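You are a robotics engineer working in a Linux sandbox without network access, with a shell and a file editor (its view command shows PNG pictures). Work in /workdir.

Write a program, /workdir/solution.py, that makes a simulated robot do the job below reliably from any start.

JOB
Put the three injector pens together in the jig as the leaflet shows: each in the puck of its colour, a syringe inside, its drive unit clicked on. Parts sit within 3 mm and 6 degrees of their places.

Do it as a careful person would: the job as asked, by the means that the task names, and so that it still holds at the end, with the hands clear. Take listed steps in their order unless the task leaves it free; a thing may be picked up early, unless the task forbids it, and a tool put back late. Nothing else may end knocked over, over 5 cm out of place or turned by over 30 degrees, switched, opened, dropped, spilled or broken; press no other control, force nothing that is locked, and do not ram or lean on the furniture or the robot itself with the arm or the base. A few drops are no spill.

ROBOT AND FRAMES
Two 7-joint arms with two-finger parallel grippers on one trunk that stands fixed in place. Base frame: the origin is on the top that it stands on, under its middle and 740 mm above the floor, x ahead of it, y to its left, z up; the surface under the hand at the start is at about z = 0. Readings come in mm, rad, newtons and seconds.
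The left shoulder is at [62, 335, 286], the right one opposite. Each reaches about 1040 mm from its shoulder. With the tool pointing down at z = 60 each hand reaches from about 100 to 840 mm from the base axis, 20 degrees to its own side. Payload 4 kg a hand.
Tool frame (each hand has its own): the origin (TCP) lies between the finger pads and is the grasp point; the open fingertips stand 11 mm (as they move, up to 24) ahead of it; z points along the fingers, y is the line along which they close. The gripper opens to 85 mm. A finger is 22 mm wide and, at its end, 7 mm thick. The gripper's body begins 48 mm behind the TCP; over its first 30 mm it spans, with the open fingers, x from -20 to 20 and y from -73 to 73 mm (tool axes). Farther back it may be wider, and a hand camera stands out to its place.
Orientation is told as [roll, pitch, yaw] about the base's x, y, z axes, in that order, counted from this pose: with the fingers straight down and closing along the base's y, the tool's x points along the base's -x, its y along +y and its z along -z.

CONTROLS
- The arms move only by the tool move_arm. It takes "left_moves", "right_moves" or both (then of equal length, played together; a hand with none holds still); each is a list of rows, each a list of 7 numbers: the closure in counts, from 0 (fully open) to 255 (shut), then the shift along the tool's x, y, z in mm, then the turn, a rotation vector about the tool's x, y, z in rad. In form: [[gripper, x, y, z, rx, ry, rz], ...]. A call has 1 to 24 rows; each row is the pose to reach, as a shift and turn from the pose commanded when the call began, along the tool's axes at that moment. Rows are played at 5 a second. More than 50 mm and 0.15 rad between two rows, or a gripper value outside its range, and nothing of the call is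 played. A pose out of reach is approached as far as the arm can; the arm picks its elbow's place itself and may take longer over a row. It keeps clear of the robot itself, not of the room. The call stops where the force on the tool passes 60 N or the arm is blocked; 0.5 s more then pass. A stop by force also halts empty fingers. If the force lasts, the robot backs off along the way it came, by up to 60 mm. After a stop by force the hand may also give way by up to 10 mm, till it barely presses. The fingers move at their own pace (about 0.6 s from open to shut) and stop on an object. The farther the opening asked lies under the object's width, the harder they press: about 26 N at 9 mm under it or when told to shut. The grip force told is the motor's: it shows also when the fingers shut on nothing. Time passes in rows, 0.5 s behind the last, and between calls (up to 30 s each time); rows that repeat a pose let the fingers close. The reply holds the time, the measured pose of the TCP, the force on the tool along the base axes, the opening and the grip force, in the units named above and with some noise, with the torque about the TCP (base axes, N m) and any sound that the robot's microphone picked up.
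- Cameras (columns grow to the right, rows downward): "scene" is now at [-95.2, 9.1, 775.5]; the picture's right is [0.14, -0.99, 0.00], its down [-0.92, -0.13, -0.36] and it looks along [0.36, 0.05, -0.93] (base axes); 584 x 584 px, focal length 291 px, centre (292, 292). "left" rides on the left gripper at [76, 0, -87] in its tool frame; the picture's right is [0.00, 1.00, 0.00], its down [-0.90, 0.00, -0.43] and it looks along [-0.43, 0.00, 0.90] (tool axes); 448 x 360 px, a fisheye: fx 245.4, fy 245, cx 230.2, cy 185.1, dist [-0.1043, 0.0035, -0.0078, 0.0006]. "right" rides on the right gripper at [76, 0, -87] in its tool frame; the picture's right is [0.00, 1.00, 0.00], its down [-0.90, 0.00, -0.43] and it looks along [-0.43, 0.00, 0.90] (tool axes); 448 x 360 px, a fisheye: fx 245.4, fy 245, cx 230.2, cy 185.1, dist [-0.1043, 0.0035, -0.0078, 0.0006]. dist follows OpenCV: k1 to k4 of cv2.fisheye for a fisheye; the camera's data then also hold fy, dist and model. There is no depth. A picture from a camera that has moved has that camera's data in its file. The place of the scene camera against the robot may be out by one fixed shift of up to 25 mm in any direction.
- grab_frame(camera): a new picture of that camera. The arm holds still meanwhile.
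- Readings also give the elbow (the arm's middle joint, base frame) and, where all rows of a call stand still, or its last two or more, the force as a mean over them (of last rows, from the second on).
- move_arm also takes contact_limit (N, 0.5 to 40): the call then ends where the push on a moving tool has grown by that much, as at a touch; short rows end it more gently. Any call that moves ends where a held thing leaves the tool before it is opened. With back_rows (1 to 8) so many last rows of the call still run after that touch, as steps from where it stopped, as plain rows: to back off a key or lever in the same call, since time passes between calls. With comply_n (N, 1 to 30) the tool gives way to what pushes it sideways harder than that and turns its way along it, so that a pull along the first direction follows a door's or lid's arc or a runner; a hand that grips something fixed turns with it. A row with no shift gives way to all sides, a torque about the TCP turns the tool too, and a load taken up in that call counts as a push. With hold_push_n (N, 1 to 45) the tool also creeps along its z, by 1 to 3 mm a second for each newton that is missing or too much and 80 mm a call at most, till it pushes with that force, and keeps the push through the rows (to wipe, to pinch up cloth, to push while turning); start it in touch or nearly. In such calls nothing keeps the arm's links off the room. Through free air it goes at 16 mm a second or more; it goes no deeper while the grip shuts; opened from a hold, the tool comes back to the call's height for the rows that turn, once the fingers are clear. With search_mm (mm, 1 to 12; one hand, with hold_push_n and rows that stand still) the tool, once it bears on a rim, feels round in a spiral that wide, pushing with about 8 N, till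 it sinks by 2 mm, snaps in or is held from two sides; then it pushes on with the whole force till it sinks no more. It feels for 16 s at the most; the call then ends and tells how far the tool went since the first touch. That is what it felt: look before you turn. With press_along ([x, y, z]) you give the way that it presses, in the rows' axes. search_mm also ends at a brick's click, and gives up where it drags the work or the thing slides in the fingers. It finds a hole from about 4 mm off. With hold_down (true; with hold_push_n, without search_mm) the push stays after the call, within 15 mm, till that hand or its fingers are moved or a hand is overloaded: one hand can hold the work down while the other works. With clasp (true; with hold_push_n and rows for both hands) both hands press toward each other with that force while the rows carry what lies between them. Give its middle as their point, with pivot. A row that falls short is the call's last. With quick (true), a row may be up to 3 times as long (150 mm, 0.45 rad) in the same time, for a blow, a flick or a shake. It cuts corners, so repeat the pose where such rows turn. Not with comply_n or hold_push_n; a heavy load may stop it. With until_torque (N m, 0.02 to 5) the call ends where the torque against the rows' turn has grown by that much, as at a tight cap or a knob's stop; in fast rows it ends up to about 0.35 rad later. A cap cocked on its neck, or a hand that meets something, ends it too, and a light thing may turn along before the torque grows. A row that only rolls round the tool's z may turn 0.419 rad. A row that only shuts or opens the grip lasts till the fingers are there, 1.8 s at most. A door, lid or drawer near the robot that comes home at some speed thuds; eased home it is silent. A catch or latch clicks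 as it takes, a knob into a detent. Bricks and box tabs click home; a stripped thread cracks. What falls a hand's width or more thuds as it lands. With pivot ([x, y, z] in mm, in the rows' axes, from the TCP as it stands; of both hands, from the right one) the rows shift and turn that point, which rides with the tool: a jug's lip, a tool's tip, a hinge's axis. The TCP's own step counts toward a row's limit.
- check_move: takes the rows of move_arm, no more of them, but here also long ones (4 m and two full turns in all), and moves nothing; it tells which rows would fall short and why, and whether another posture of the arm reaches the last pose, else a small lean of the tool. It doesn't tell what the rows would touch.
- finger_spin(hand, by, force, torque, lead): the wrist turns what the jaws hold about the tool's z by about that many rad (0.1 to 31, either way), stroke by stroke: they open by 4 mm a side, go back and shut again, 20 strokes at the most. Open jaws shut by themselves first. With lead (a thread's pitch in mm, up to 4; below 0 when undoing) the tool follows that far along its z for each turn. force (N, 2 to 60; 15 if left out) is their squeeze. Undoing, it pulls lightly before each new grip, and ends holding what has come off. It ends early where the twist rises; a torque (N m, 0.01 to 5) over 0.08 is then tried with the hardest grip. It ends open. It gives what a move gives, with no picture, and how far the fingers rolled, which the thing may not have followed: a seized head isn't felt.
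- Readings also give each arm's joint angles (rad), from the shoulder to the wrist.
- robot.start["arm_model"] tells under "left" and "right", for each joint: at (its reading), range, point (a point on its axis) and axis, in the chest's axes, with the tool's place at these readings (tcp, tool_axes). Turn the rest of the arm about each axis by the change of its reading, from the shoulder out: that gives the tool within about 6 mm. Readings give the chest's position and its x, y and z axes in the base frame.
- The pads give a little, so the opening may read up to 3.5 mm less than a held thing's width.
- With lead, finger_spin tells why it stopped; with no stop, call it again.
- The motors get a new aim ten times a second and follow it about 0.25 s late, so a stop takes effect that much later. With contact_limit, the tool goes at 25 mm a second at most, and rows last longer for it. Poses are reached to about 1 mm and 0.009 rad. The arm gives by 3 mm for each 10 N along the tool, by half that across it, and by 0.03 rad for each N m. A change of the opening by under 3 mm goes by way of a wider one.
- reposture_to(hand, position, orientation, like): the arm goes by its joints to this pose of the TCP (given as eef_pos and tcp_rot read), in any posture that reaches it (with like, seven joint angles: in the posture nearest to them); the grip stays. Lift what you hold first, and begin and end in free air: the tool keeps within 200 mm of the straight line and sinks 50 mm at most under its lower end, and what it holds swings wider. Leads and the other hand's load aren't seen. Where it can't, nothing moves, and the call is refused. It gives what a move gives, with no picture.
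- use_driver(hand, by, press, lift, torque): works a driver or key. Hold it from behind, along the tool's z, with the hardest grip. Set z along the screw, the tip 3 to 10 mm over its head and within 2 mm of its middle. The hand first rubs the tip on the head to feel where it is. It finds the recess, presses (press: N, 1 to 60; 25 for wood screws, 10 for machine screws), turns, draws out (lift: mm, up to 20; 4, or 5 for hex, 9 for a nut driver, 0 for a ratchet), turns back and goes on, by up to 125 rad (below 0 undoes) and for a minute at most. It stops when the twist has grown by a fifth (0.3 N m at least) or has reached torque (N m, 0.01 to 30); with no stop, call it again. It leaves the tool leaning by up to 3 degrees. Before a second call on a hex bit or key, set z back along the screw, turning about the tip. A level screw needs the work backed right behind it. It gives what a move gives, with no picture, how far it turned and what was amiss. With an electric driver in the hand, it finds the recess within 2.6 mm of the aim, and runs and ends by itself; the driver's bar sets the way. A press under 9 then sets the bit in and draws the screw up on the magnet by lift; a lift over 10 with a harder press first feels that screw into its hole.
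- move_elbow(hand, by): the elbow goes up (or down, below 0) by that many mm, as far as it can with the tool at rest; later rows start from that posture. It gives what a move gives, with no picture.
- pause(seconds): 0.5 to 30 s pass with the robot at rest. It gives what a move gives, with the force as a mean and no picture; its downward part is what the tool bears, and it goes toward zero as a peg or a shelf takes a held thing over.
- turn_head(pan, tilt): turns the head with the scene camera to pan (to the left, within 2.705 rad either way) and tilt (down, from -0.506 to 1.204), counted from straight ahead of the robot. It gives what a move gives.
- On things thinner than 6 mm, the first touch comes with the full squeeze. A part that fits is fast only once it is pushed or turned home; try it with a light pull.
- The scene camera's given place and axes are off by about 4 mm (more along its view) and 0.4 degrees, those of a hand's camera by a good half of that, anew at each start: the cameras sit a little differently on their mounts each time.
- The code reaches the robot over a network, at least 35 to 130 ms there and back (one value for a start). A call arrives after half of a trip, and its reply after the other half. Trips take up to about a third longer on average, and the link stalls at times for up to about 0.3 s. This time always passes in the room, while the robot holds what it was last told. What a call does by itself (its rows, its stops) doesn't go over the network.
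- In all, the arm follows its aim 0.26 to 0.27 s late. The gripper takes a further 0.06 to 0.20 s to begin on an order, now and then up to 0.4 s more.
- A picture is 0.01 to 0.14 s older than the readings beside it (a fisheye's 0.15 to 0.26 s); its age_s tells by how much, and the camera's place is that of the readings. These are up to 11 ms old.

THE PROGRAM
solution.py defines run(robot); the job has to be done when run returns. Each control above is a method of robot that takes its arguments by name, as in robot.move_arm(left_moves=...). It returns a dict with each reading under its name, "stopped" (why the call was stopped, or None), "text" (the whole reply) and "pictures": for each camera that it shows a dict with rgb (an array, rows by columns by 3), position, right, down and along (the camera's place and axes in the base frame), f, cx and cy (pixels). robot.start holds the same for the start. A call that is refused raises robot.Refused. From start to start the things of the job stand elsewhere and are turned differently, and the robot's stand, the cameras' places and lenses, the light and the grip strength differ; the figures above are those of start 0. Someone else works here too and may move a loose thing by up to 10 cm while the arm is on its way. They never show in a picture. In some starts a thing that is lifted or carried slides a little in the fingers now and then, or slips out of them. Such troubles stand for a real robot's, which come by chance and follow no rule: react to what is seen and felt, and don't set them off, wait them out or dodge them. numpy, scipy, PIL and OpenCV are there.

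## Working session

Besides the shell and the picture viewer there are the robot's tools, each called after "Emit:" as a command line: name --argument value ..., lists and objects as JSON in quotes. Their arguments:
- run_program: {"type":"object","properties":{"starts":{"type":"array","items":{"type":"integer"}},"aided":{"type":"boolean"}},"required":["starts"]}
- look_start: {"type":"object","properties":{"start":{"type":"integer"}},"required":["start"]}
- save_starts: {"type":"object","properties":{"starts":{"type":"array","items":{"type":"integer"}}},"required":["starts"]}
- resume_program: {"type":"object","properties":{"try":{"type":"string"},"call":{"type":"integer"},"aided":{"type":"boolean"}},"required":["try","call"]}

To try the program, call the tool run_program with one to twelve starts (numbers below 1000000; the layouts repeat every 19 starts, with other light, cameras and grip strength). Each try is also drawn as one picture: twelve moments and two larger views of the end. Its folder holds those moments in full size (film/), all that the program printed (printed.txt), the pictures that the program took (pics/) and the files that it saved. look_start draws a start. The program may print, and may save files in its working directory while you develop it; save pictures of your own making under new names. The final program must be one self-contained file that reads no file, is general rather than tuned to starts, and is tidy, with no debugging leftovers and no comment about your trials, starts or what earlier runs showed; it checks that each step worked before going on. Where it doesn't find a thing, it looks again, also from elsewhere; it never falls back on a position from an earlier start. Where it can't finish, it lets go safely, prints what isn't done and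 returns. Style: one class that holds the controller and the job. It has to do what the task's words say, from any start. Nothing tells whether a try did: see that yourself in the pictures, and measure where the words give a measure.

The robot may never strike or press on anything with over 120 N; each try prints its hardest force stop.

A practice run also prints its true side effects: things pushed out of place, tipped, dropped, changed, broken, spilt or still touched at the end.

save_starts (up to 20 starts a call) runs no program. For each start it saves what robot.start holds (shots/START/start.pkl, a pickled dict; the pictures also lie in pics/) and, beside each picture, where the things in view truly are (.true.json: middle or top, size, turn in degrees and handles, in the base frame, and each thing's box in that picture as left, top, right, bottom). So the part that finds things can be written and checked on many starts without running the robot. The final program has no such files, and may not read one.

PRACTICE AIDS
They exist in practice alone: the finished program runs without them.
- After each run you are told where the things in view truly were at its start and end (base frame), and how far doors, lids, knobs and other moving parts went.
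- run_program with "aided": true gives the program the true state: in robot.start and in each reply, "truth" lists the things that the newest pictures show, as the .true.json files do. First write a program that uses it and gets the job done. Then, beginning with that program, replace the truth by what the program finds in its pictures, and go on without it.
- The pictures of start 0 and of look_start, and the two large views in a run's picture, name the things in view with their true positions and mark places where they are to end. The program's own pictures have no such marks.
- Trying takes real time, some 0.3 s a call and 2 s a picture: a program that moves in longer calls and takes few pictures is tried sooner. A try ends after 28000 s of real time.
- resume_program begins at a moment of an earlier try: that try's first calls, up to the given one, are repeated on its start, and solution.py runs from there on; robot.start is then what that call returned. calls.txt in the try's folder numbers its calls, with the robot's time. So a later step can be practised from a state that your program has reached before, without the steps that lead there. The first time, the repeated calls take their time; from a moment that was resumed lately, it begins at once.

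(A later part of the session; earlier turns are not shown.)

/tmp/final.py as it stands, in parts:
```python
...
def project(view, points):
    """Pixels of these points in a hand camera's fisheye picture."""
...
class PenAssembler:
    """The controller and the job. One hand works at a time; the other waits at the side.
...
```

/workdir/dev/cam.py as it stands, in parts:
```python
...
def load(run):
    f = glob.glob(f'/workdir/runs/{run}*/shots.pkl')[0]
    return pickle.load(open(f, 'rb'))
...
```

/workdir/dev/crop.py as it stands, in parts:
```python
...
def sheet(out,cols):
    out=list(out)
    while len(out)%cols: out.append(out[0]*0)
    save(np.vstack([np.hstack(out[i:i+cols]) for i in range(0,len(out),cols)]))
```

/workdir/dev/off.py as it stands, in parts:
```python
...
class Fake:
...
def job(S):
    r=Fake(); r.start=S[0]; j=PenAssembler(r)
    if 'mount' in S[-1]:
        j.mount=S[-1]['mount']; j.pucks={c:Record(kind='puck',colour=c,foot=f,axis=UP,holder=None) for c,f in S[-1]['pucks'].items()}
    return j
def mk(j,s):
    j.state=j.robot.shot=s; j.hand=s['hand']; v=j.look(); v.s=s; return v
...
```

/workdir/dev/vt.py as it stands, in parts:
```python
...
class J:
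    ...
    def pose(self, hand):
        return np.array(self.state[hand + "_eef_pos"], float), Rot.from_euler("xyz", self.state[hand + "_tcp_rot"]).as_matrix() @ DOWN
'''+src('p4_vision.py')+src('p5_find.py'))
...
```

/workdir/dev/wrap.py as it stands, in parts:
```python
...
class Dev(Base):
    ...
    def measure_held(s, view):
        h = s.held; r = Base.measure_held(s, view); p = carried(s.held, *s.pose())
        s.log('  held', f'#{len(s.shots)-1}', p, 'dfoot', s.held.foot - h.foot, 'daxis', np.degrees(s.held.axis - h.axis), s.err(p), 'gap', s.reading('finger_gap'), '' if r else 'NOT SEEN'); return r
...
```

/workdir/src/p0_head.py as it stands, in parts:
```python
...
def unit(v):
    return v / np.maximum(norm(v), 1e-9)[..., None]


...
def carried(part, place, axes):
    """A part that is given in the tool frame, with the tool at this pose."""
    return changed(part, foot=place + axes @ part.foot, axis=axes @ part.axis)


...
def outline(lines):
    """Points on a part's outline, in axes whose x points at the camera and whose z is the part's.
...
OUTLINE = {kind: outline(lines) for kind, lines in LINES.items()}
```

```bash
cd /workdir; cat dev/wrap.py dev/x_drop.py dev/mk.sh dev/lg.sh dev/l2.sh dev/off.py dev/ed.py; ls runs | tail -30
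```

```text
# ---- development wrapper
import pickle, time, traceback
np.set_printoptions(precision=1, suppress=True, linewidth=200)
Base = PenAssembler
def show(v):
    if isinstance(v, Record) and hasattr(v, 'kind'):
        return f"<{(v.colour or '')[:1]}{v.kind[:2]} {middle(v).round(1)}" + ('' if v.axis[2] == 1 else f" ax({v.axis[0]:.2f} {v.axis[1]:.2f} {v.axis[2]:.2f})") + (f" s{v.score:.2f}>" if hasattr(v, 'score') else '>')
    return str(v)
class Spy:
    def __init__(s, robot): s.r = robot; s.start = robot.start; s.Refused = robot.Refused; s.last = None
    def __getattr__(s, n):
        def call(**k):
            s.last = getattr(s.r, n)(**k); return s.last
        return call
class Dev(Base):
    def __init__(s, robot):
        Base.__init__(s, Spy(robot)); s.out = open('log.txt', 'w'); s.shots = []; s.truth = []; s.t0 = time.process_time(); s.count = {}
    def log(s, *a): print('%6.1f %5.1f' % (s.state['time_s'], time.process_time() - s.t0), s.hand[0], *map(show, a), file=s.out, flush=True)
    def take_reply(s, r):
        Base.take_reply(s, r)
        for l in r['text'].split('\n'):
            if not any(l.startswith(k) for k in ('time_s', 'left_', 'right_', 'chest', 'head pan', 'truth')) and 'stops so far' not in l and 'joints allow' not in l and 'as much as was asked' not in l and not l.endswith('can: row 1'): s.log('   >>', l.replace('; the commanded pose is now the measured one', '')[:150])
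    def look(s):
        v = Base.look(s); g = s.robot.last; s.truth = g.get('truth', [])
        tag = '/'.join(f.name for f in traceback.extract_stack()[-5:-1] if f.name != 'w')
        s.shots.append({**{k: x for k, x in s.state.items() if k not in ('pictures', 'text')}, **g, 'tag': tag, 'hand': s.hand, 'held': s.held and vars(s.held), 'mount': dict(s.mount), 'pucks': {c: p.foot for c, p in s.pucks.items()}, 'pen': s.pen})
        return v
    def err(s, part, truth=None):
        T = [t for t in (truth or s.truth) if part.kind in t['name'] and 'board' not in t['name'] and (part.colour or '') in t['name']]
        if not T: return ''
        t = min(T, key=lambda t: norm(middle(part) - t['centre'])); return f"err{(middle(part) - t['centre']).round(1)} tilt {np.degrees(np.arccos(np.clip(part.axis[2],-1,1))):.0f}/{t['tilt']}"
    def survey(s, again=False):
        n = len(s.shots); Base.survey(s, again); T = [t for x in s.shots[n:] for t in x.get('truth', [])]
        s.log('SURVEY', f'#{n}-{len(s.shots)}', 'leaflet', s.leaflet.foot[:2], round(np.degrees(s.leaflet.yaw)), 'wall', s.wall, 'slabs', *[f"{c[:2]}{np.degrees(y):.0f}" for c, y, *_ in s.slabs], 'fitted', len(s.fitted))
        s.log('    ', *[f"{(p.colour or '')[:1]}{p.kind[:2]} {p.score:.2f} " + (f'{middle(p).round()} {s.err(p, T)}' if p.axis[2] < 1 or 'err' not in s.err(p, T) or max(map(abs, map(float, s.err(p, T)[4:].split(']')[0].split()))) > 2.5 else 'ok') + ' |' for p in s.loose])
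    def find_parts(s, c):
        Base.find_parts(s, c); s.log('  find_parts', len(s.fitted), len(s.loose), *[p for p in s.loose if p.axis[2] < 1 or p.score < SURE])
    def measure(s, part, views):
        r = Base.measure(s, part, views)
        if views is not s.views: s.log('  measure', f'#{len(s.shots)-1}', r, 'd', r.foot - part.foot, s.err(r))
        return r
    def measure_held(s, view):
        h = s.held; r = Base.measure_held(s, view); p = carried(s.held, *s.pose())
        s.log('  held', f'#{len(s.shots)-1}', p, 'dfoot', s.held.foot - h.foot, 'daxis', np.degrees(s.held.axis - h.axis), s.err(p), 'gap', s.reading('finger_gap'), '' if r else 'NOT SEEN'); return r
    def inspect(s, part):
        r = Base.inspect(s, part); s.log('inspect', f'#{len(s.shots)-1}', part, r, s.err(r)); return r
    def reach_for(s, part, plan, *a):
        g = plan.grip; s.log('RAKE' if a else 'PICK', part, plan.hand, getattr(plan, 'shift', ''), f'gap {g.gap:.0f}', f'cost {plan.cost:.1f} pitch {np.degrees(g.pitch):.0f} contact {g.contact} s {(g.contact - g.foot) @ g.axis:.0f} lean {np.degrees(np.arccos(min(1,-plan.axes[2,2]))):.0f}')
        return Base.reach_for(s, part, plan, *a)
    def travel(s, place, axes):
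        Base.travel(s, place, axes); q = s.reading('joint angles')
        if abs(q[2]) > 0.6: s.log('posture', q, place)
    def play(s, poses, rest=0, **feel):
        poses = list(poses); q = s.reading('joint angles')
        try: return Base.play(s, poses, rest, **feel)
        except RuntimeError:
            s.log('play failed', len(poses), 'from', poses[0][0], 'to', poses[-1][0], 'at', s.pose()[0], 'q', q, s.reading('joint angles'), 'want', joints(s.hand, *poses[min(19, len(poses) - 1)])[0]); raise
    def neck_is_open(s, shell, views):
        r = Base.neck_is_open(s, shell, views); s.log('  neck open', r); return r
    def persist(s, step, *a, **k):
        def step2(*a):
            try: return step(*a)
            except Exception as e: s.log('MISHAP', step.__name__, a, s.pen, repr(e)[:150], [f.name for f in traceback.extract_tb(e.__traceback__)][1:]); raise
        return Base.persist(s, step2, *a, **k)
def traced(name):
    def w(s, *a, **k):
        r = getattr(Base, name)(s, *a, **k); s.log(name, s.pen, '->', r, *(['foot', carried(s.held, *s.pose()).foot] if s.held else [])); return r
    setattr(Dev, name, w)
for name in ('review', 'put_shell_in', 'put_syringe_in', 'put_drive_on', 'confirm', 'set_down', 'shell_follows', 'rake'): traced(name)
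#EXTRA
def run(robot):
    j = Dev(robot)
    try: j.assemble()
    except Exception: j.log('CRASH', traceback.format_exc()); raise
    finally:
        j.log('END', len(j.fitted)); pickle.dump(j.shots, open('shots.pkl', 'wb'))
KINDS = KINDS_
_play = Dev.play
def play(s, poses, rest=0, **feel):
    poses = list(poses)
    if not hasattr(s, 'drops'):
        s.rng = np.random.default_rng(int(abs(s.robot.start['left_eef_pos'][1]) * 10) + SEED_)
        s.drops = {k: s.rng.integers(3) for k in KINDS}
    names = [f.name for f in traceback.extract_stack()]
    if s.held and s.pen and 'view_of_rim' in names and 'travel' in names and len(poses) > 6 and s.drops.get(s.held.kind) == COLOURS.index(s.pen):
        del s.drops[s.held.kind]
        n = int(s.rng.uniform(0.1, 0.95) * len(poses)) + 1
        _play(s, poses[:n])
        s.log('DROP', carried(s.held, *s.pose())); s.gap = 40; s.held = None
        try: _play(s, poses[n:n + 4] or poses[-1:], rest=2)
        except RuntimeError: pass
        raise RuntimeError('dropped on purpose')
    return _play(s, poses, rest, **feel)
Dev.play = play
#!/bin/sh
# mk.sh "kinds" seed
cd /workdir; sed "s/KINDS_/$1/; s/SEED_/$2/" dev/x_drop.py > dev/x_tmp.py; ./build.sh dev x_tmp.py
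#!/bin/sh
# lg.sh run-prefix [grep pattern]
for d in /workdir/runs/$1*/; do echo "== $(basename $d)"; grep -E "${2:-.}" $d/log.txt | sed -E 's/^ *([0-9]+)\.[0-9] +[0-9.]+ /\1 /; s/  +/ /g; s/\[ /[/g; s/ \]/]/g' | cut -c1-${3:-170}; done
#!/bin/sh
# l2.sh run from to [regex] [width]
/workdir/dev/lg.sh $1 "${4:-.}" 400 | awk -v a=$2 -v b=$3 '$1>=a && $1<=b' | sed -E "s/RuntimeError//; s/'travel', 'travel'/T/; s/'play', 'play'/P/; s/'//g; s/\.0\b//g; s/([0-9])\.( |\])/\1\2/g" | cut -c1-${5:-210}
"""offline harness on recorded shots"""
from crop import *
import time, os, types
exec(''.join(open(f).read() for f in sorted(glob.glob('/workdir/src/p[0-6]_*.py'))))
np.set_printoptions(precision=1,suppress=True,linewidth=190)
class Fake:
    Refused=ValueError
    def grab_frame(s,camera): return s.shot
def job(S):
    r=Fake(); r.start=S[0]; j=PenAssembler(r)
    if 'mount' in S[-1]:
        j.mount=S[-1]['mount']; j.pucks={c:Record(kind='puck',colour=c,foot=f,axis=UP,holder=None) for c,f in S[-1]['pucks'].items()}
    return j
def mk(j,s):
    j.state=j.robot.shot=s; j.hand=s['hand']; v=j.look(); v.s=s; return v
def show(v):
    return f"<{(v.colour or '')[:1]}{v.kind[:2]} {middle(v).round(1)}" + ('' if v.axis[2] == 1 else f" ax({v.axis[0]:.2f} {v.axis[1]:.2f} {v.axis[2]:.2f})") + (f" s{v.score:.2f}>" if hasattr(v, 'score') else '>')
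def err(part,T):
    T=[t for t in T if part.kind in t['name'] and 'board' not in t['name'] and (part.colour or '') in t['name']]
    return min((middle(part)-t['centre'] for t in T),key=norm) if T else np.full(3,np.nan)
def draw(v,part,half=60,n=240,txt=''):
    P=middle(part); z=unit(P-v.place); ex=unit(np.cross(z,UP)); ey=np.cross(z,ex); g=np.linspace(-half,half,n)
    im=sample(v.image,project(v,P+g[None,:,None]*ex+g[:,None,None]*ey)); im=np.uint8(np.clip(im[...,:3]*(110,125,140)*(.6+.4*im[...,3:]),0,255)).copy()
    m=OUTLINE[part.kind]; t=v.place-part.foot; ab=t@part.axis; f=unit(t-ab*part.axis); Q=part.foot+m.points@np.array([f,np.cross(part.axis,f),part.axis])
    Q=Q[(m.ends*(ab-m.points[:,2])>=0)&(m.points[:,2]>=HIDDEN[part.holder])]; d=Q-v.place; Q=v.place+d*(norm(P-v.place)/(d@z))[:,None]-P
    for x,y in zip(Q@ex,Q@ey):
        x,y=int(round((x+half)/2/half*(n-1))),int(round((y+half)/2/half*(n-1)))
        if 0<=x<n-1 and 0<=y<n-1: im[y:y+2,x:x+2]=(255,255,0)
    cv2.putText(im,txt,(3,12),0,.4,(255,255,0)); return im
def edit(file,*pairs):
    f=open('/workdir/src/'+file).read()
    for a,b in pairs:
        assert f.count(a)==1, (f.count(a),a)
        f=f.replace(a,b)
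    open('/workdir/src/'+file,'w').write(f)
def between(file,a,b,new):
    f=open('/workdir/src/'+file).read(); i=f.index(a); j=f.index(b,i+1) if b else len(f)
    open('/workdir/src/'+file,'w').write(f[:i]+new+f[j:])
006_start0
007_start0
008_start0
010_start18
011_start18
012_start0
013_start0
014_start0
015_start1
015_start2
015_start3
015_start4
015_start5
015_start7
016_start7
017_start0
018_start0
019_start0
020_start0
020_start7
021_start18
021_start3
021_start7
021_start9
022_start11
022_start13
022_start14
022_start2
022_start5
022_start8
```

```bash
cd /workdir; dev/l2.sh 022_start5 395 500 . 220; echo; dev/lg.sh 022_start14 'PICK.*sy|held.*sy|put_syringe|confirm|DROP|thud|neck' 200 | tail -50
```

```text
411 r neck open True
411 r find_parts 3 6
411 r neck open True
411 r find_parts 3 6
411 r SURVEY #49-59 leaflet [385 0] 0 wall 575 slabs [219.2 0.1]-90 [232.5 242.5]7 [220 -195]-1 fitted 3
411 r odr 0.48 ok | pdr 0.42 ok | tdr 0.42 ok | sy 0.42 ok | sy 0.41 ok | sy 0.37 ok |
411 r PICK <sy [158.6 270 52] s0.41> right gap 35 cost 2.1 pitch -15 contact [0 0 7] s 79 lean 15
433 r measure #59 <sy [157.8 270.6 52] s0.38> d [-0.8 0.6 0] err[-1.2 0.6 0] tilt 0/1
437 r measure #60 <sy [158.1 270.2 52] s0.35> d [0.2 -0.4 0] err[-0.9 0.2 0] tilt 0/1
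445 r held #62 <sy [217.7 84.5 185.5] ax(0.03 -0.00 1.00) s0.44> dfoot [-2.5 0.1 0.7] daxis [1.5 -0 -0.4] err[-2.3 0.5 -0.5] tilt 2/0 gap 14.1 
445 r measure #62 <osh [219.5 85.2 55] s0.36> d [0.2 0.6 0] err[-0.5 0.2 0] tilt 0/0
464 r put_syringe_in orange -> True foot [218.8 83.6 41.6]
467 r >> heard: thud
469 r measure #63 <osh [219.4 85.4 55] s0.39> d [0.1 0.8 0] err[-0.6 0.4 0] tilt 0/0
469 r neck open True
469 r confirm orange -> None
469 r MISHAP fit (syringe,) orange (the syringe is not seen in its place) [fit]
479 r posture [-0 0.2 0.8 1.7 -0.2 1.3 -0.9] [374.8 -554.9 295]

632 r neck open True
632 r neck open True
679 r neck open True
708 r PICK <sy [396.2 129.3 7.5] ax(0.65 -0.76 0.08) s0.31> right gap 25 cost 5.4 pitch -52 contact [-7.8 0. 20.5] s 62 lean 33
743 r held #91 <sy [367.9 -136.7 183.7] ax(0.00 0.04 1.00) s0.38> dfoot [-1.9 -0.8 2.1] daxis [1.6 0.4 -1.9] err[0.9 -6.7 -1.3] tilt 3/13 gap 10.4 
755 r put_syringe_in purple -> True foot [369. -133.9 57.3]
762 r neck open True
762 r confirm purple -> None
867 l neck open True
914 l neck open True
1109 r neck open True
1161 l neck open True
1207 l PICK <sy [304.2 -84. 13.4] ax(0.98 -0.13 0.14) s0.29> left gap 25 cost 3.3 pitch -110 contact [5.9 0. 20.9] s 50 lean 28
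1239 l held #153 <sy [250.3 -84. 51.3] ax(0.99 0.17 -0.00) s0.39> dfoot [0.7 -0.1 0.5] daxis [0. -0.1 0.1] err[-2.7 -1. 1.3] tilt 90/86 gap 10.5 
1275 l PICK <sy [250.3 -87.9 3.7] ax(0.98 0.16 0.11) s0.33> left gap 25 cost 9.2 pitch -52 contact [-7.8 0. 20.5] s 50 lean 31
1305 l held #160 <sy [367.9 -136.4 185.] ax(-0.06 0.01 1.00) s0.42> dfoot [-2.9 -1. 2.3] daxis [2.3 0.9 -2.8] err[2.9 -0.4 -1.] tilt 4/5 gap 10.7 
1326 l put_syringe_in purple -> True foot [367. -133.4 67.8]
1327 l >> heard: thud
1333 l neck open True
1333 l confirm purple -> None
1438 r neck open True
1487 l neck open True
1519 l PICK <sy [290.7 -77.9 8.2] ax(-0.93 0.38 0.03) s0.33> right gap 25 cost 10.4 pitch -52 contact [-7.8 0. 20.5] s 50 lean 38
1566 r held #191 <sy [369.4 -135.5 186.4] ax(-0.16 0.13 0.98) s0.39> dfoot [-7.6 -0.5 6.9] daxis [8.1 -0. -8.4] err[-0.6 -0.5 -0.6] tilt 12/1 gap 10.6 
1568 r held #193 <sy [368.3 -136.2 184.5] ax(-0.00 0.00 1.00) s0.40> dfoot [0.1 -0.1 0.5] daxis [0.1 0.2 -0.1] err[0.3 -1.2 -0.5] tilt 0/10 gap 10.6 
1591 r put_syringe_in purple -> False foot [367.5 -135.3 80.1]
1595 r held #195 <sy [367.6 -136.6 185.2] ax(0.00 -0.01 1.00) s0.40> dfoot [-0.1 -0.2 -0.4] daxis [-0.1 0.1 0.1] err[-0.4 -0.6 -0.8] tilt 0/13 gap 10.6 
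1615 r put_syringe_in purple -> False foot [368.4 -135.4 80.3]
1620 r held #197 <sy [366.5 -135.7 185.2] ax(0.07 -0.06 1.00) s0.40> dfoot [3.6 0.3 -3.7] daxis [-3.8 -0.1 3.6] err[-0.5 -0.7 -0.8] tilt 5/20 gap 10.6 
1623 r held #199 <sy [368. -137.2 182.9] ax(0.00 -0.00 1.00) s0.40> dfoot [0.1 -0.1 -0.5] daxis [-0.1 -0.2 0.1] err[0. -0.2 -0.1] tilt 0/14 gap 10.6 
1643 r put_syringe_in purple -> False foot [369.7 -136.5 80.2]
1649 r held #201 <sy [368.5 -136. 186.2] ax(-0.01 0.12 0.99) s0.42> dfoot [-5.2 -0. 3.1] daxis [5.3 0.1 -4.8] err[-0.5 -2. 0.2] tilt 7/19 gap 10.6 
1652 r held #203 <sy [367.6 -137.6 183.8] ax(0.00 -0.00 1.00) s0.42> dfoot [0. 0. 0.6] daxis [-0.1 0.2 0.1] err[-0.4 -2.6 -0.2] tilt 0/26 gap 10.6 
1662 r put_syringe_in purple -> True foot [368.4 -133.6 67.2]
1663 r >> heard: thud
1668 r neck open True
1668 r confirm purple -> None
1763 l neck open True
1804 l neck open True
1832 l PICK <sy [211.2 -248.2 6.3] ax(-0.89 -0.45 0.11) s0.37> left gap 25 cost 6.2 pitch 110 contact [-5.9 0. 20.9] s 62 lean 26
1861 l held #234 <sy [249.7 -55.8 50.5] ax(-0.77 -0.64 -0.01) s0.39> dfoot [-0.1 -0. -1.] daxis [-0.2 0. 0.6] err[-0.3 0.2 0.5] tilt 91/94 gap 10.9 
1891 l PICK <sy [250.2 -55.4 5.9] ax(-0.75 -0.65 0.09) s0.36> left gap 25 cost 5.6 pitch 42 contact [7.4 0. 21.] s 50 lean 43
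1925 l held #241 <sy [402.8 -106. 185.1] ax(-0.02 -0.01 1.00) s0.29> dfoot [-1.8 0.4 -0.5] daxis [1.2 0.2 1.1] err[-0.2 -0. 0.1] tilt 2/1 gap 10.7 
1933 l put_syringe_in purple -> True foot [369.7 -137.2 64.6]
1940 l neck open False
1940 l confirm purple -> <sy [368.6 -135.6 62.]>
1989 r confirm teal -> <tdr [369.6 -50.4 125.] s0.43>
2002 r DROP <pdr [363. -175.8 182.] ax(0.00 0.00 1.00) s0.40>
2004 r >> heard: thud
2178 r confirm purple -> <pdr [368.9 -135.3 125.] s0.46>
```

```bash
cd /workdir; cat dev/crop.py | head -60; python - <<'P'
import sys; sys.path.insert(0,'dev')
from off import *
S=load('022_start14') if 'load' in globals() else None
print(len(S)); 
for i in (91,160,191,193,197,203,241):
    print(i,[t for t in S[i]['truth'] if 'syr' in t['name'] and t['centre'][2]>100])
P
```

```text
from cam import *
def crop(s, P, half=70, n=280, txt=''):
    c=Cam(s['pictures'][s['hand']]); P=np.array(P,float); z=(P-c.p)/np.linalg.norm(P-c.p)
    ex=np.cross(z,[0,0,1.]); ex/=np.linalg.norm(ex); ey=np.cross(z,ex); g=np.linspace(-half,half,n)
    im=c.patch(P,ex,ey,g,g).copy(); cv2.putText(im,txt+' d%d e%d'%(np.linalg.norm(P-c.p),np.degrees(np.arccos(-z[2]))),(3,12),0,.4,(255,255,0)); return im
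def sheet(out,cols):
    out=list(out)
    while len(out)%cols: out.append(out[0]*0)
    save(np.vstack([np.hstack(out[i:i+cols]) for i in range(0,len(out),cols)]))
280
91 [{'name': 'filled pen syringe', 'centre': [367.0, -130.0, 185.0], 'size': [15.0, 15.0, 80.0], 'yaw': 83.0, 'tilt': 13, 'foot_top_z': [144.0, 226.0]}]
160 [{'name': 'filled pen syringe', 'centre': [365.0, -136.0, 186.0], 'size': [15.0, 15.0, 80.0], 'yaw': -101.0, 'tilt': 5, 'foot_top_z': [145.0, 227.0]}]
191 [{'name': 'filled pen syringe', 'centre': [370.0, -135.0, 187.0], 'size': [15.0, 15.0, 80.0], 'yaw': 65.0, 'tilt': 1, 'foot_top_z': [147.0, 227.0]}]
193 [{'name': 'filled pen syringe', 'centre': [368.0, -135.0, 185.0], 'size': [15.0, 15.0, 80.0], 'yaw': 65.0, 'tilt': 10, 'foot_top_z': [144.0, 226.0]}]
197 [{'name': 'filled pen syringe', 'centre': [367.0, -135.0, 186.0], 'size': [15.0, 15.0, 80.0], 'yaw': 64.0, 'tilt': 20, 'foot_top_z': [145.0, 226.0]}]
203 [{'name': 'filled pen syringe', 'centre': [368.0, -135.0, 184.0], 'size': [15.0, 15.0, 80.0], 'yaw': 23.0, 'tilt': 26, 'foot_top_z': [144.0, 224.0]}]
241 [{'name': 'filled pen syringe', 'centre': [403.0, -106.0, 185.0], 'size': [15.0, 15.0, 80.0], 'yaw': -8.0, 'tilt': 1, 'foot_top_z': [145.0, 225.0]}]
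```

```bash
cd /workdir; python - <<'P'
import sys; sys.path.insert(0,'dev')
from off import *
S=load('022_start14')
out=[]
for i in (190,191,193,197,203,241):
    s=S[i]; im=s['pictures'][s['hand']]['rgb']
    im=cv2.resize(im[150:360,140:320],None,fx=2.2,fy=2.2,interpolation=cv2.INTER_CUBIC).copy(); cv2.putText(im,str(i),(3,14),0,.5,(255,255,0)); out.append(im)
    print(i,s['tag'],s[s['hand']+'_tcp_rot'],s['held']['foot'],np.degrees(np.arctan2(s['held']['axis'][0],-s['held']['axis'][2])))
sheet(out,3)
P
```

```text
190 step2/fit/line_up/view_of_rim [0.003, -0.908, -0.698] [31.1  0.  51.6] -52.0
191 step2/fit/line_up/view_of_rim [0.003, -0.908, -0.698] [31.1  0.  51.6] -52.0
193 step2/fit/line_up/view_of_rim [0.002, -0.705, -0.698] [23.5 -0.5 58.5] -40.26256860648999
197 step2/fit/line_up/view_of_rim [0.003, -0.702, -0.7] [23.5 -0.9 58.6] -40.28195699259287
203 step2/fit/line_up/view_of_rim [0.003, -0.674, -1.4] [22.  -0.8 57.6] -38.57316651423723
241 step2/fit/line_up/view_of_rim [0.0, 0.735, 0.698] [-26.7   0.   58.9] 42.0
```

View /tmp/a.png

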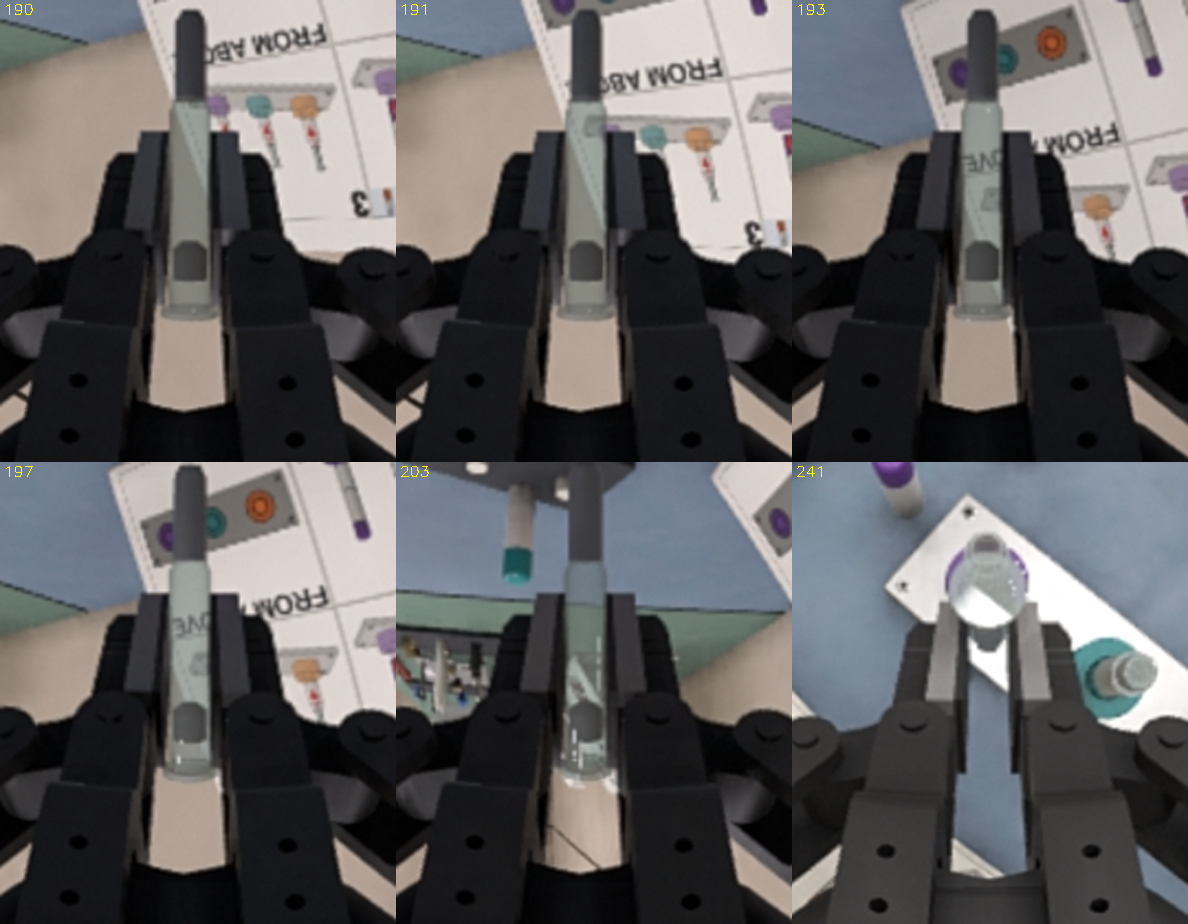

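```bash
cd /workdir; dev/lg.sh '02[012]' 'held.*<sy' 200 | awk '{print}' | sed -E 's/<sy \[[^]]*\]//; s/ax\([^)]*\)//' | cut -c1-130 | grep -E "==|gap 1[345]"; python - <<'P'
import sys; sys.path.insert(0,'dev')
from off import *
S=load('022_start5')
j=job(S)
out=[]
for i in (59,60,61,62):
    s=S[i]; im=s['pictures'][s['hand']]['rgb']
    im=cv2.resize(im[130:340,140:320],None,fx=2.2,fy=2.2,interpolation=cv2.INTER_CUBIC).copy(); cv2.putText(im,str(i),(3,14),0,.5,(255,255,0)); out.append(im)
    print(i,s['tag'],s[s['hand']+'_eef_pos'],s[s['hand']+'_tcp_rot'],[t for t in s['truth'] if 'syr' in t['name'] and t['centre'][2]>100])
print({k:np.round(v*[1,1,1,1000,1000,1000],1) for k,v in S[-1]['mount'].items()})
sheet(out,4)
P
```

```text
== 020_start0
431 r held #56   s0.42> dfoot [-0.5 -0. 0.5] daxis [0.3 0.3 0.] err[-1.6 -1.2 -0.8] tilt 1/0 gap 13.9
457 r held #60   s0.33> dfoot [3.5 -0.7 -29.2] daxis [4.4 0.6 1.4] err[8.3 0.9 29.1] tilt 4/1 gap 14.1
458 r held #61   s0.38> dfoot [0.1 0.7 2.] daxis [-1.1 -1. -0.4] err[6.7 0.4 27.9] tilt 2/4 gap 14.1
619 l held #83   s0.35> dfoot [-1.2 0.7 0.4] daxis [0.8 -0.4 -0.2] err[-1.8 2.8 -0.7] tilt 1/0 gap 14.0
== 020_start7
629 r held #74   s0.44> dfoot [0.1 0.4 0.7] daxis [-0. -0.2 0.] err[-0.1 -0.7 -0.6] tilt 0/0 gap 14.2
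653 r held #75   s0.42> dfoot [1.6 -0.7 -2.2] daxis [-0.8 0.4 0.] err[-0.5 0.3 1.5] tilt 1/1 gap 14.2
661 r held #76   s0.29> dfoot [-7. 0.5 -10.8] daxis [5.5 -0.2 0.2] err[4. -6.2 10.6] tilt 56/51 gap 14.2
== 021_start18
317 r held #48   s0.50> dfoot [-0.5 0.9 0.3] daxis [0.1 -0.4 0.] err[-0.6 -0.2 0.1] tilt 1/1 gap 13.9 
347 r held #53   s0.44> dfoot [0.1 1.1 0.2] daxis [-0.5 -0.4 0.] err[0.1 -1. -0.1] tilt 1/1 gap 14.1 
378 r held #58   s0.42> dfoot [-2.1 -0.2 0.9] daxis [1.4 0.2 -0.4] err[-0.9 -0.3 0.1] tilt 1/1 gap 13.9 
== 021_start3
366 r held #54   s0.37> dfoot [-1.7 -0.3 0.5] daxis [1.1 0.1 -0.3] err[0.6 -0. 0.4] tilt 1/1 gap 14.0 
405 r held #59   s0.49> dfoot [-2. -0.3 0.6] daxis [1.1 -0.1 -0.3] err[2.2 -0.1 0.] tilt 1/0 gap 13.9 
449 l held #64   s0.42> dfoot [-0.7 -0.8 1.1] daxis [0.3 0.5 0.] err[0.1 0.5 -1.1] tilt 1/1 gap 13.9 
== 021_start7
364 r held #49   s0.43> dfoot [-0.8 -0.2 -0.3] daxis [0.3 0. 0.] err[0. -0.3 0.5] tilt 0/1 gap 14.0 
395 r held #54   s0.35> dfoot [-1.3 -0.4 -0.] daxis [0.8 0.3 -0.2] err[0.1 1.7 0.1] tilt 1/1 gap 13.6 
423 r held #59   s0.36> dfoot [-1.2 -1.8 -0.1] daxis [0.7 1.1 -0.2] err[1.3 1.6 0.3] tilt 1/1 gap 13.7 
== 021_start9
427 r held #56   s0.43> dfoot [-1.2 0.4 0.1] daxis [0.4 -0.2 0.] err[-0.3 -1.8 -0.5] tilt 0/0 gap 14.1 
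459 r held #61   s0.35> dfoot [-1.6 -0. 0.3] daxis [1.3 -0.3 -0.3] err[0.2 0.7 -0.4] tilt 2/0 gap 13.8 
499 l held #66   s0.39> dfoot [0.6 0. 1.] daxis [-0.4 0.2 0.] err[-0.9 1.2 -0.6] tilt 0/0 gap 13.9 
== 022_start11
996 r held #125   s0.44> dfoot [-0.5 0.4 0.8] daxis [0. 0.2 0.] err[-1.4 -1.1 -0.5] tilt 0/0 gap 14.0 
== 022_start13
== 022_start14
560 r held #68   s0.43> dfoot [-0.8 0.1 0.3] daxis [0.1 -0.1 0.] err[-2.2 -0.8 -0.2] tilt 0/0 gap 14.2 
== 022_start2
627 r held #79   s0.44> dfoot [-0.2 0.3 0.1] daxis [-0.3 -0. 0.] err[-1. -1.5 -0.5] tilt 0/0 gap 14.6 
655 r held #84   s0.44> dfoot [-0.4 -0.8 -0.6] daxis [0. 0.8 0.] err[-1. -1.4 0.2] tilt 1/1 gap 13.9 
== 022_start5
445 r held #62   s0.44> dfoot [-2.5 0.1 0.7] daxis [1.5 -0. -0.4] err[-2.3 0.5 -0.5] tilt 2/0 gap 14.1 
== 022_start8
59 advance/pick/reach_for/reach_for [160.0, 270.0, 158.2] [-0.004, -0.262, 3.142] []
60 advance/pick/reach_for/reach_for [161.2, 269.8, 97.9] [0.0, -0.264, -3.142] []
61 step2/fit/line_up/view_of_rim [221.6, 83.4, 253.2] [0.002, -0.262, 2.967] [{'name': 'filled pen syringe', 'centre': [220.0, 83.0, 208.0], 'size': [15.0, 15.0, 80.0], 'yaw': 83.0, 'tilt': 0, 'foot_top_z': [168.0, 248.0]}]
62 step2/fit/line_up/view_of_rim [221.2, 84.1, 231.2] [0.002, -0.262, 2.967] [{'name': 'filled pen syringe', 'centre': [220.0, 84.0, 186.0], 'size': [15.0, 15.0, 80.0], 'yaw': 83.0, 'tilt': 0, 'foot_top_z': [146.0, 226.0]}]
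{'right': array([ 2.7, -0.1, -1.5,  2.6,  1.5, -0.7]), 'left': array([ 1. ,  1.6, -0.8, -5.7,  3.7, -2.2])}
```

View /tmp/a.png

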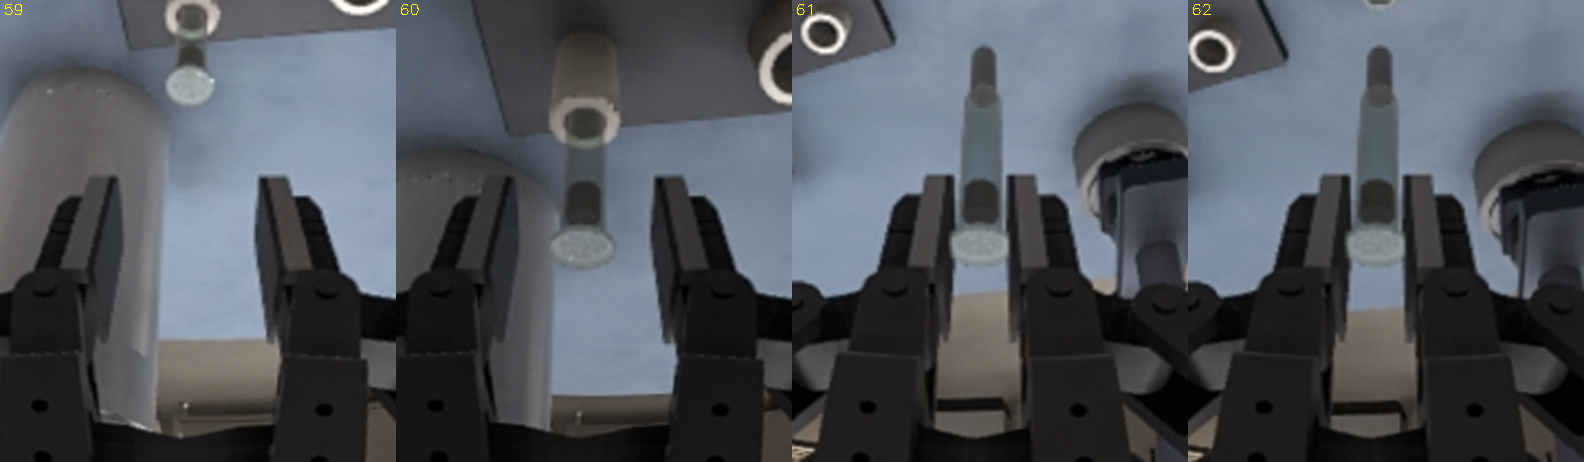

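```bash
cd /workdir; cat > dev/h1.py <<'P'
import sys; sys.path.insert(0,'dev')
from off import *
import off
out=[]
def over(v,part,k=7):
    m=OUTLINE[part.kind]; t=v.place-part.foot; ab=t@part.axis; f=unit(t-ab*part.axis); Q=part.foot+m.points@np.array([f,np.cross(part.axis,f),part.axis])
    Q=Q[(m.ends*(ab-m.points[:,2])>=0)]; px=project(v,Q)
    x0,y0=int(px[:,0].mean()-22),int(px[:,1].min()-10); im=v.s['pictures'][v.s['hand']]['rgb'][y0:y0+125,x0:x0+44]
    im=cv2.resize(im,None,fx=k,fy=k,interpolation=cv2.INTER_CUBIC).copy()
    for x,y in px: cv2.circle(im,(int((x-x0+.5)*k),int((y-y0+.5)*k)),2,(255,255,0),-1)
    return im
for run,i in (('022_start5',62),('021_start3',59),('022_start2',79),('022_start14',68),('021_start7',59)):
    S=load(run); j=job(S); s=S[i]; v=mk(j,s); h=Record(**s['held']); out.append(over(v,carried(h,*v.hand))); print(run,np.degrees(h.pitch))
sheet(out,5)
P
python dev/h1.py
```

```text
022_start5 -14.999999999999998
021_start3 -14.999999999999998
022_start2 0.0
022_start14 0.0
021_start7 -14.999999999999998
```

View /tmp/a.png

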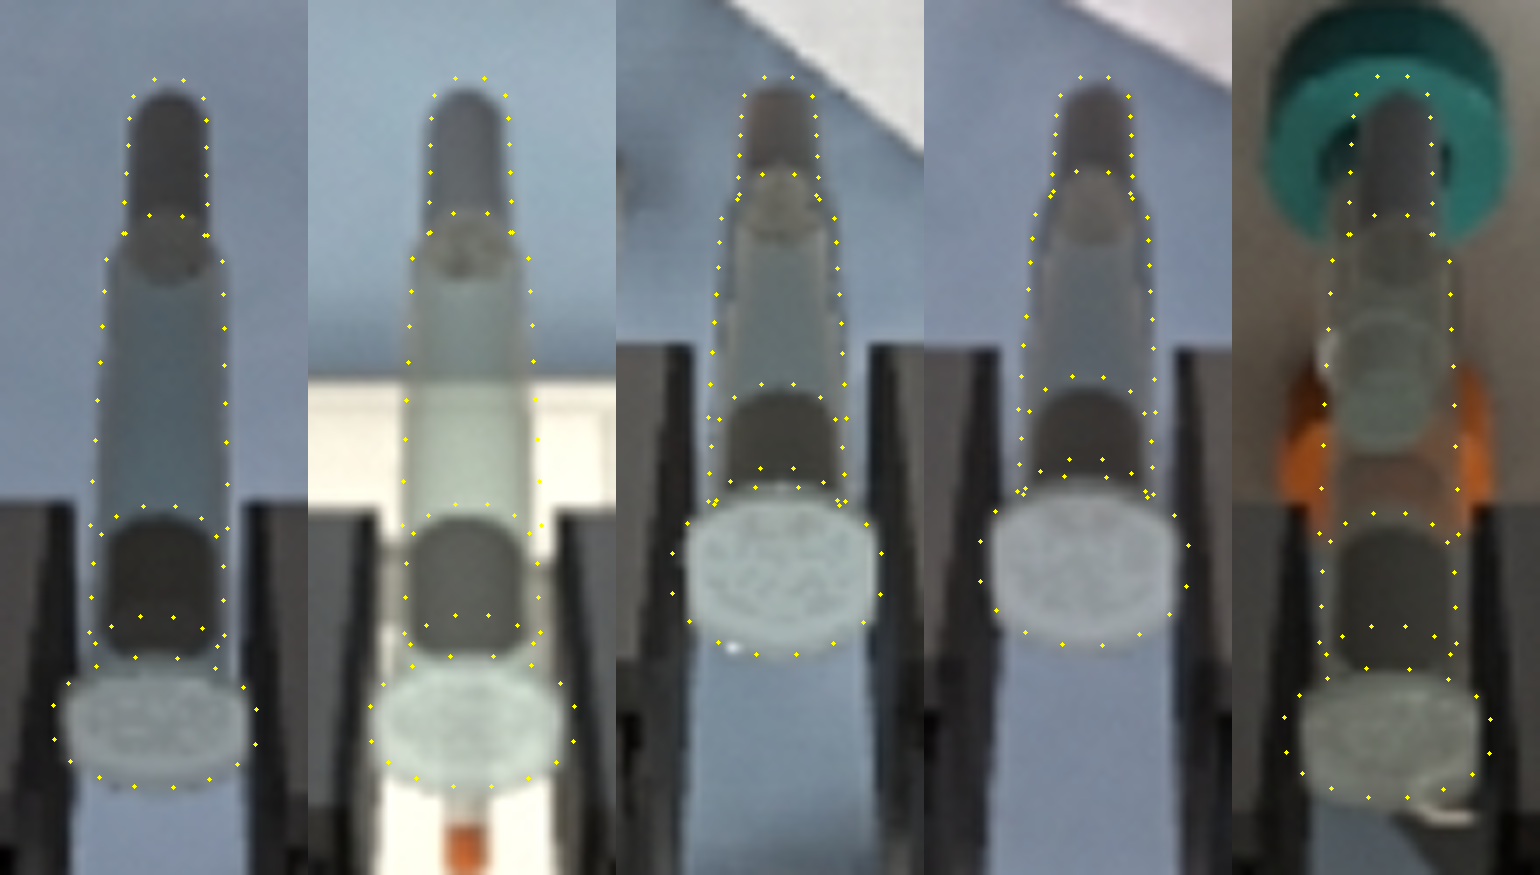

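```bash
cd /workdir; cat > dev/h2.py <<'P'
import sys; sys.path.insert(0,'dev')
from off import *
import off
D=[]
for d in sorted(glob.glob('runs/02[012]*')):
    run=os.path.basename(d)
    try: S=load(run)
    except Exception: continue
    j=job(S)
    for i,s in enumerate(S[:-1]):
        h=s.get('held')
        if h and h['kind']=='syringe' and 'view_of_rim' in s['tag'] and 'view_of_rim' in S[i+1]['tag'] and not S[i-1].get('held') and h['width']>14:
            D.append((run,i,Record(**h),[mk(j,S[i]),mk(j,S[i+1])],j.state))
for x in D:
    for v in x[3]: v.s=None
pickle.dump([(a,b,h,V,{k:v for k,v in st.items() if k!='pictures'}) for a,b,h,V,st in D],open('/tmp/held.pkl','wb')); print(len(D))
P
python dev/h2.py
cat > dev/h3.py <<'P'
import sys; sys.path.insert(0,'dev')
from off import *
import off
D=pickle.load(open('/tmp/held.pkl','rb'))
def test(lines):
    if lines: OUTLINE['syringe']=outline(lines)
    R=[]
    for run,i,h,V,st in D:
        r=Fake(); r.start=st; j=PenAssembler(r); j.hand=st['hand']; j.held=h; j.measure_held(V); R.append([*(j.held.foot-h.foot),j.held.score*10])
    R=np.array(R); print(R[:,0]); print(R[:,1]); print('mean',R.mean(0),'sd',R.std(0))
if __name__=='__main__':
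  test(None)
  test([("sides", (1, 24), 3.9, "rubber", -0.05, -0.2), ("sides", (24, 62), 5.4, "glass", -0.1, -0.3),
                ("sides", (62, 73), 5.0, "rubber", -0.15, 0.05), ("near foot", 0.3, 2.6, "rubber", -0.05, -0.15),
                ("far foot", 0.3, 2.6, "rubber", -0.05, -0.15), ("near top", 24, 4.0, "rubber", -0.3, 0.05),("far top", 24, 3.8, "rubber", -0.3, 0.05),
                ("near foot", 62.3, 4.2, "rubber", -0.2, 0.2), ("near top", 73, 4.6, "rubber", 0.15, 0.1),
                ("near foot", 79, 7.3, "flange", 0.4, -0.05), ("far top", 80, 7.3, "flange", 0.25, 0.05)])
P
python dev/h3.py
```

```text
17
[-0.6  0.1 -2.1 -1.8 -2.  -0.7 -0.8 -1.4 -1.2 -1.2 -1.6  0.5 -0.5 -0.8 -0.2 -0.4 -2.2]
[ 0.8  1.1 -0.2 -0.3 -0.3 -0.8 -0.2 -0.4 -1.7  0.4 -0.   0.   0.4  0.1  0.3 -0.8  0.1]
mean [-1.  -0.1  0.3  4.2] sd [0.8 0.6 0.4 0.4]
[ 0.   0.6 -1.  -0.7 -0.4 -0.6 -0.6 -0.1 -0.4 -0.3 -0.8  0.4 -0.1 -0.1  0.1  0.3 -0.9]
[ 0.9  1.  -0.3 -0.2 -0.3 -0.7 -0.3  0.2 -1.7  0.4  0.1 -0.1  0.3  0.1  0.3 -1.   0.2]
mean [-0.3 -0.1  0.3  4.2] sd [0.5 0.6 0.6 0.4]
```

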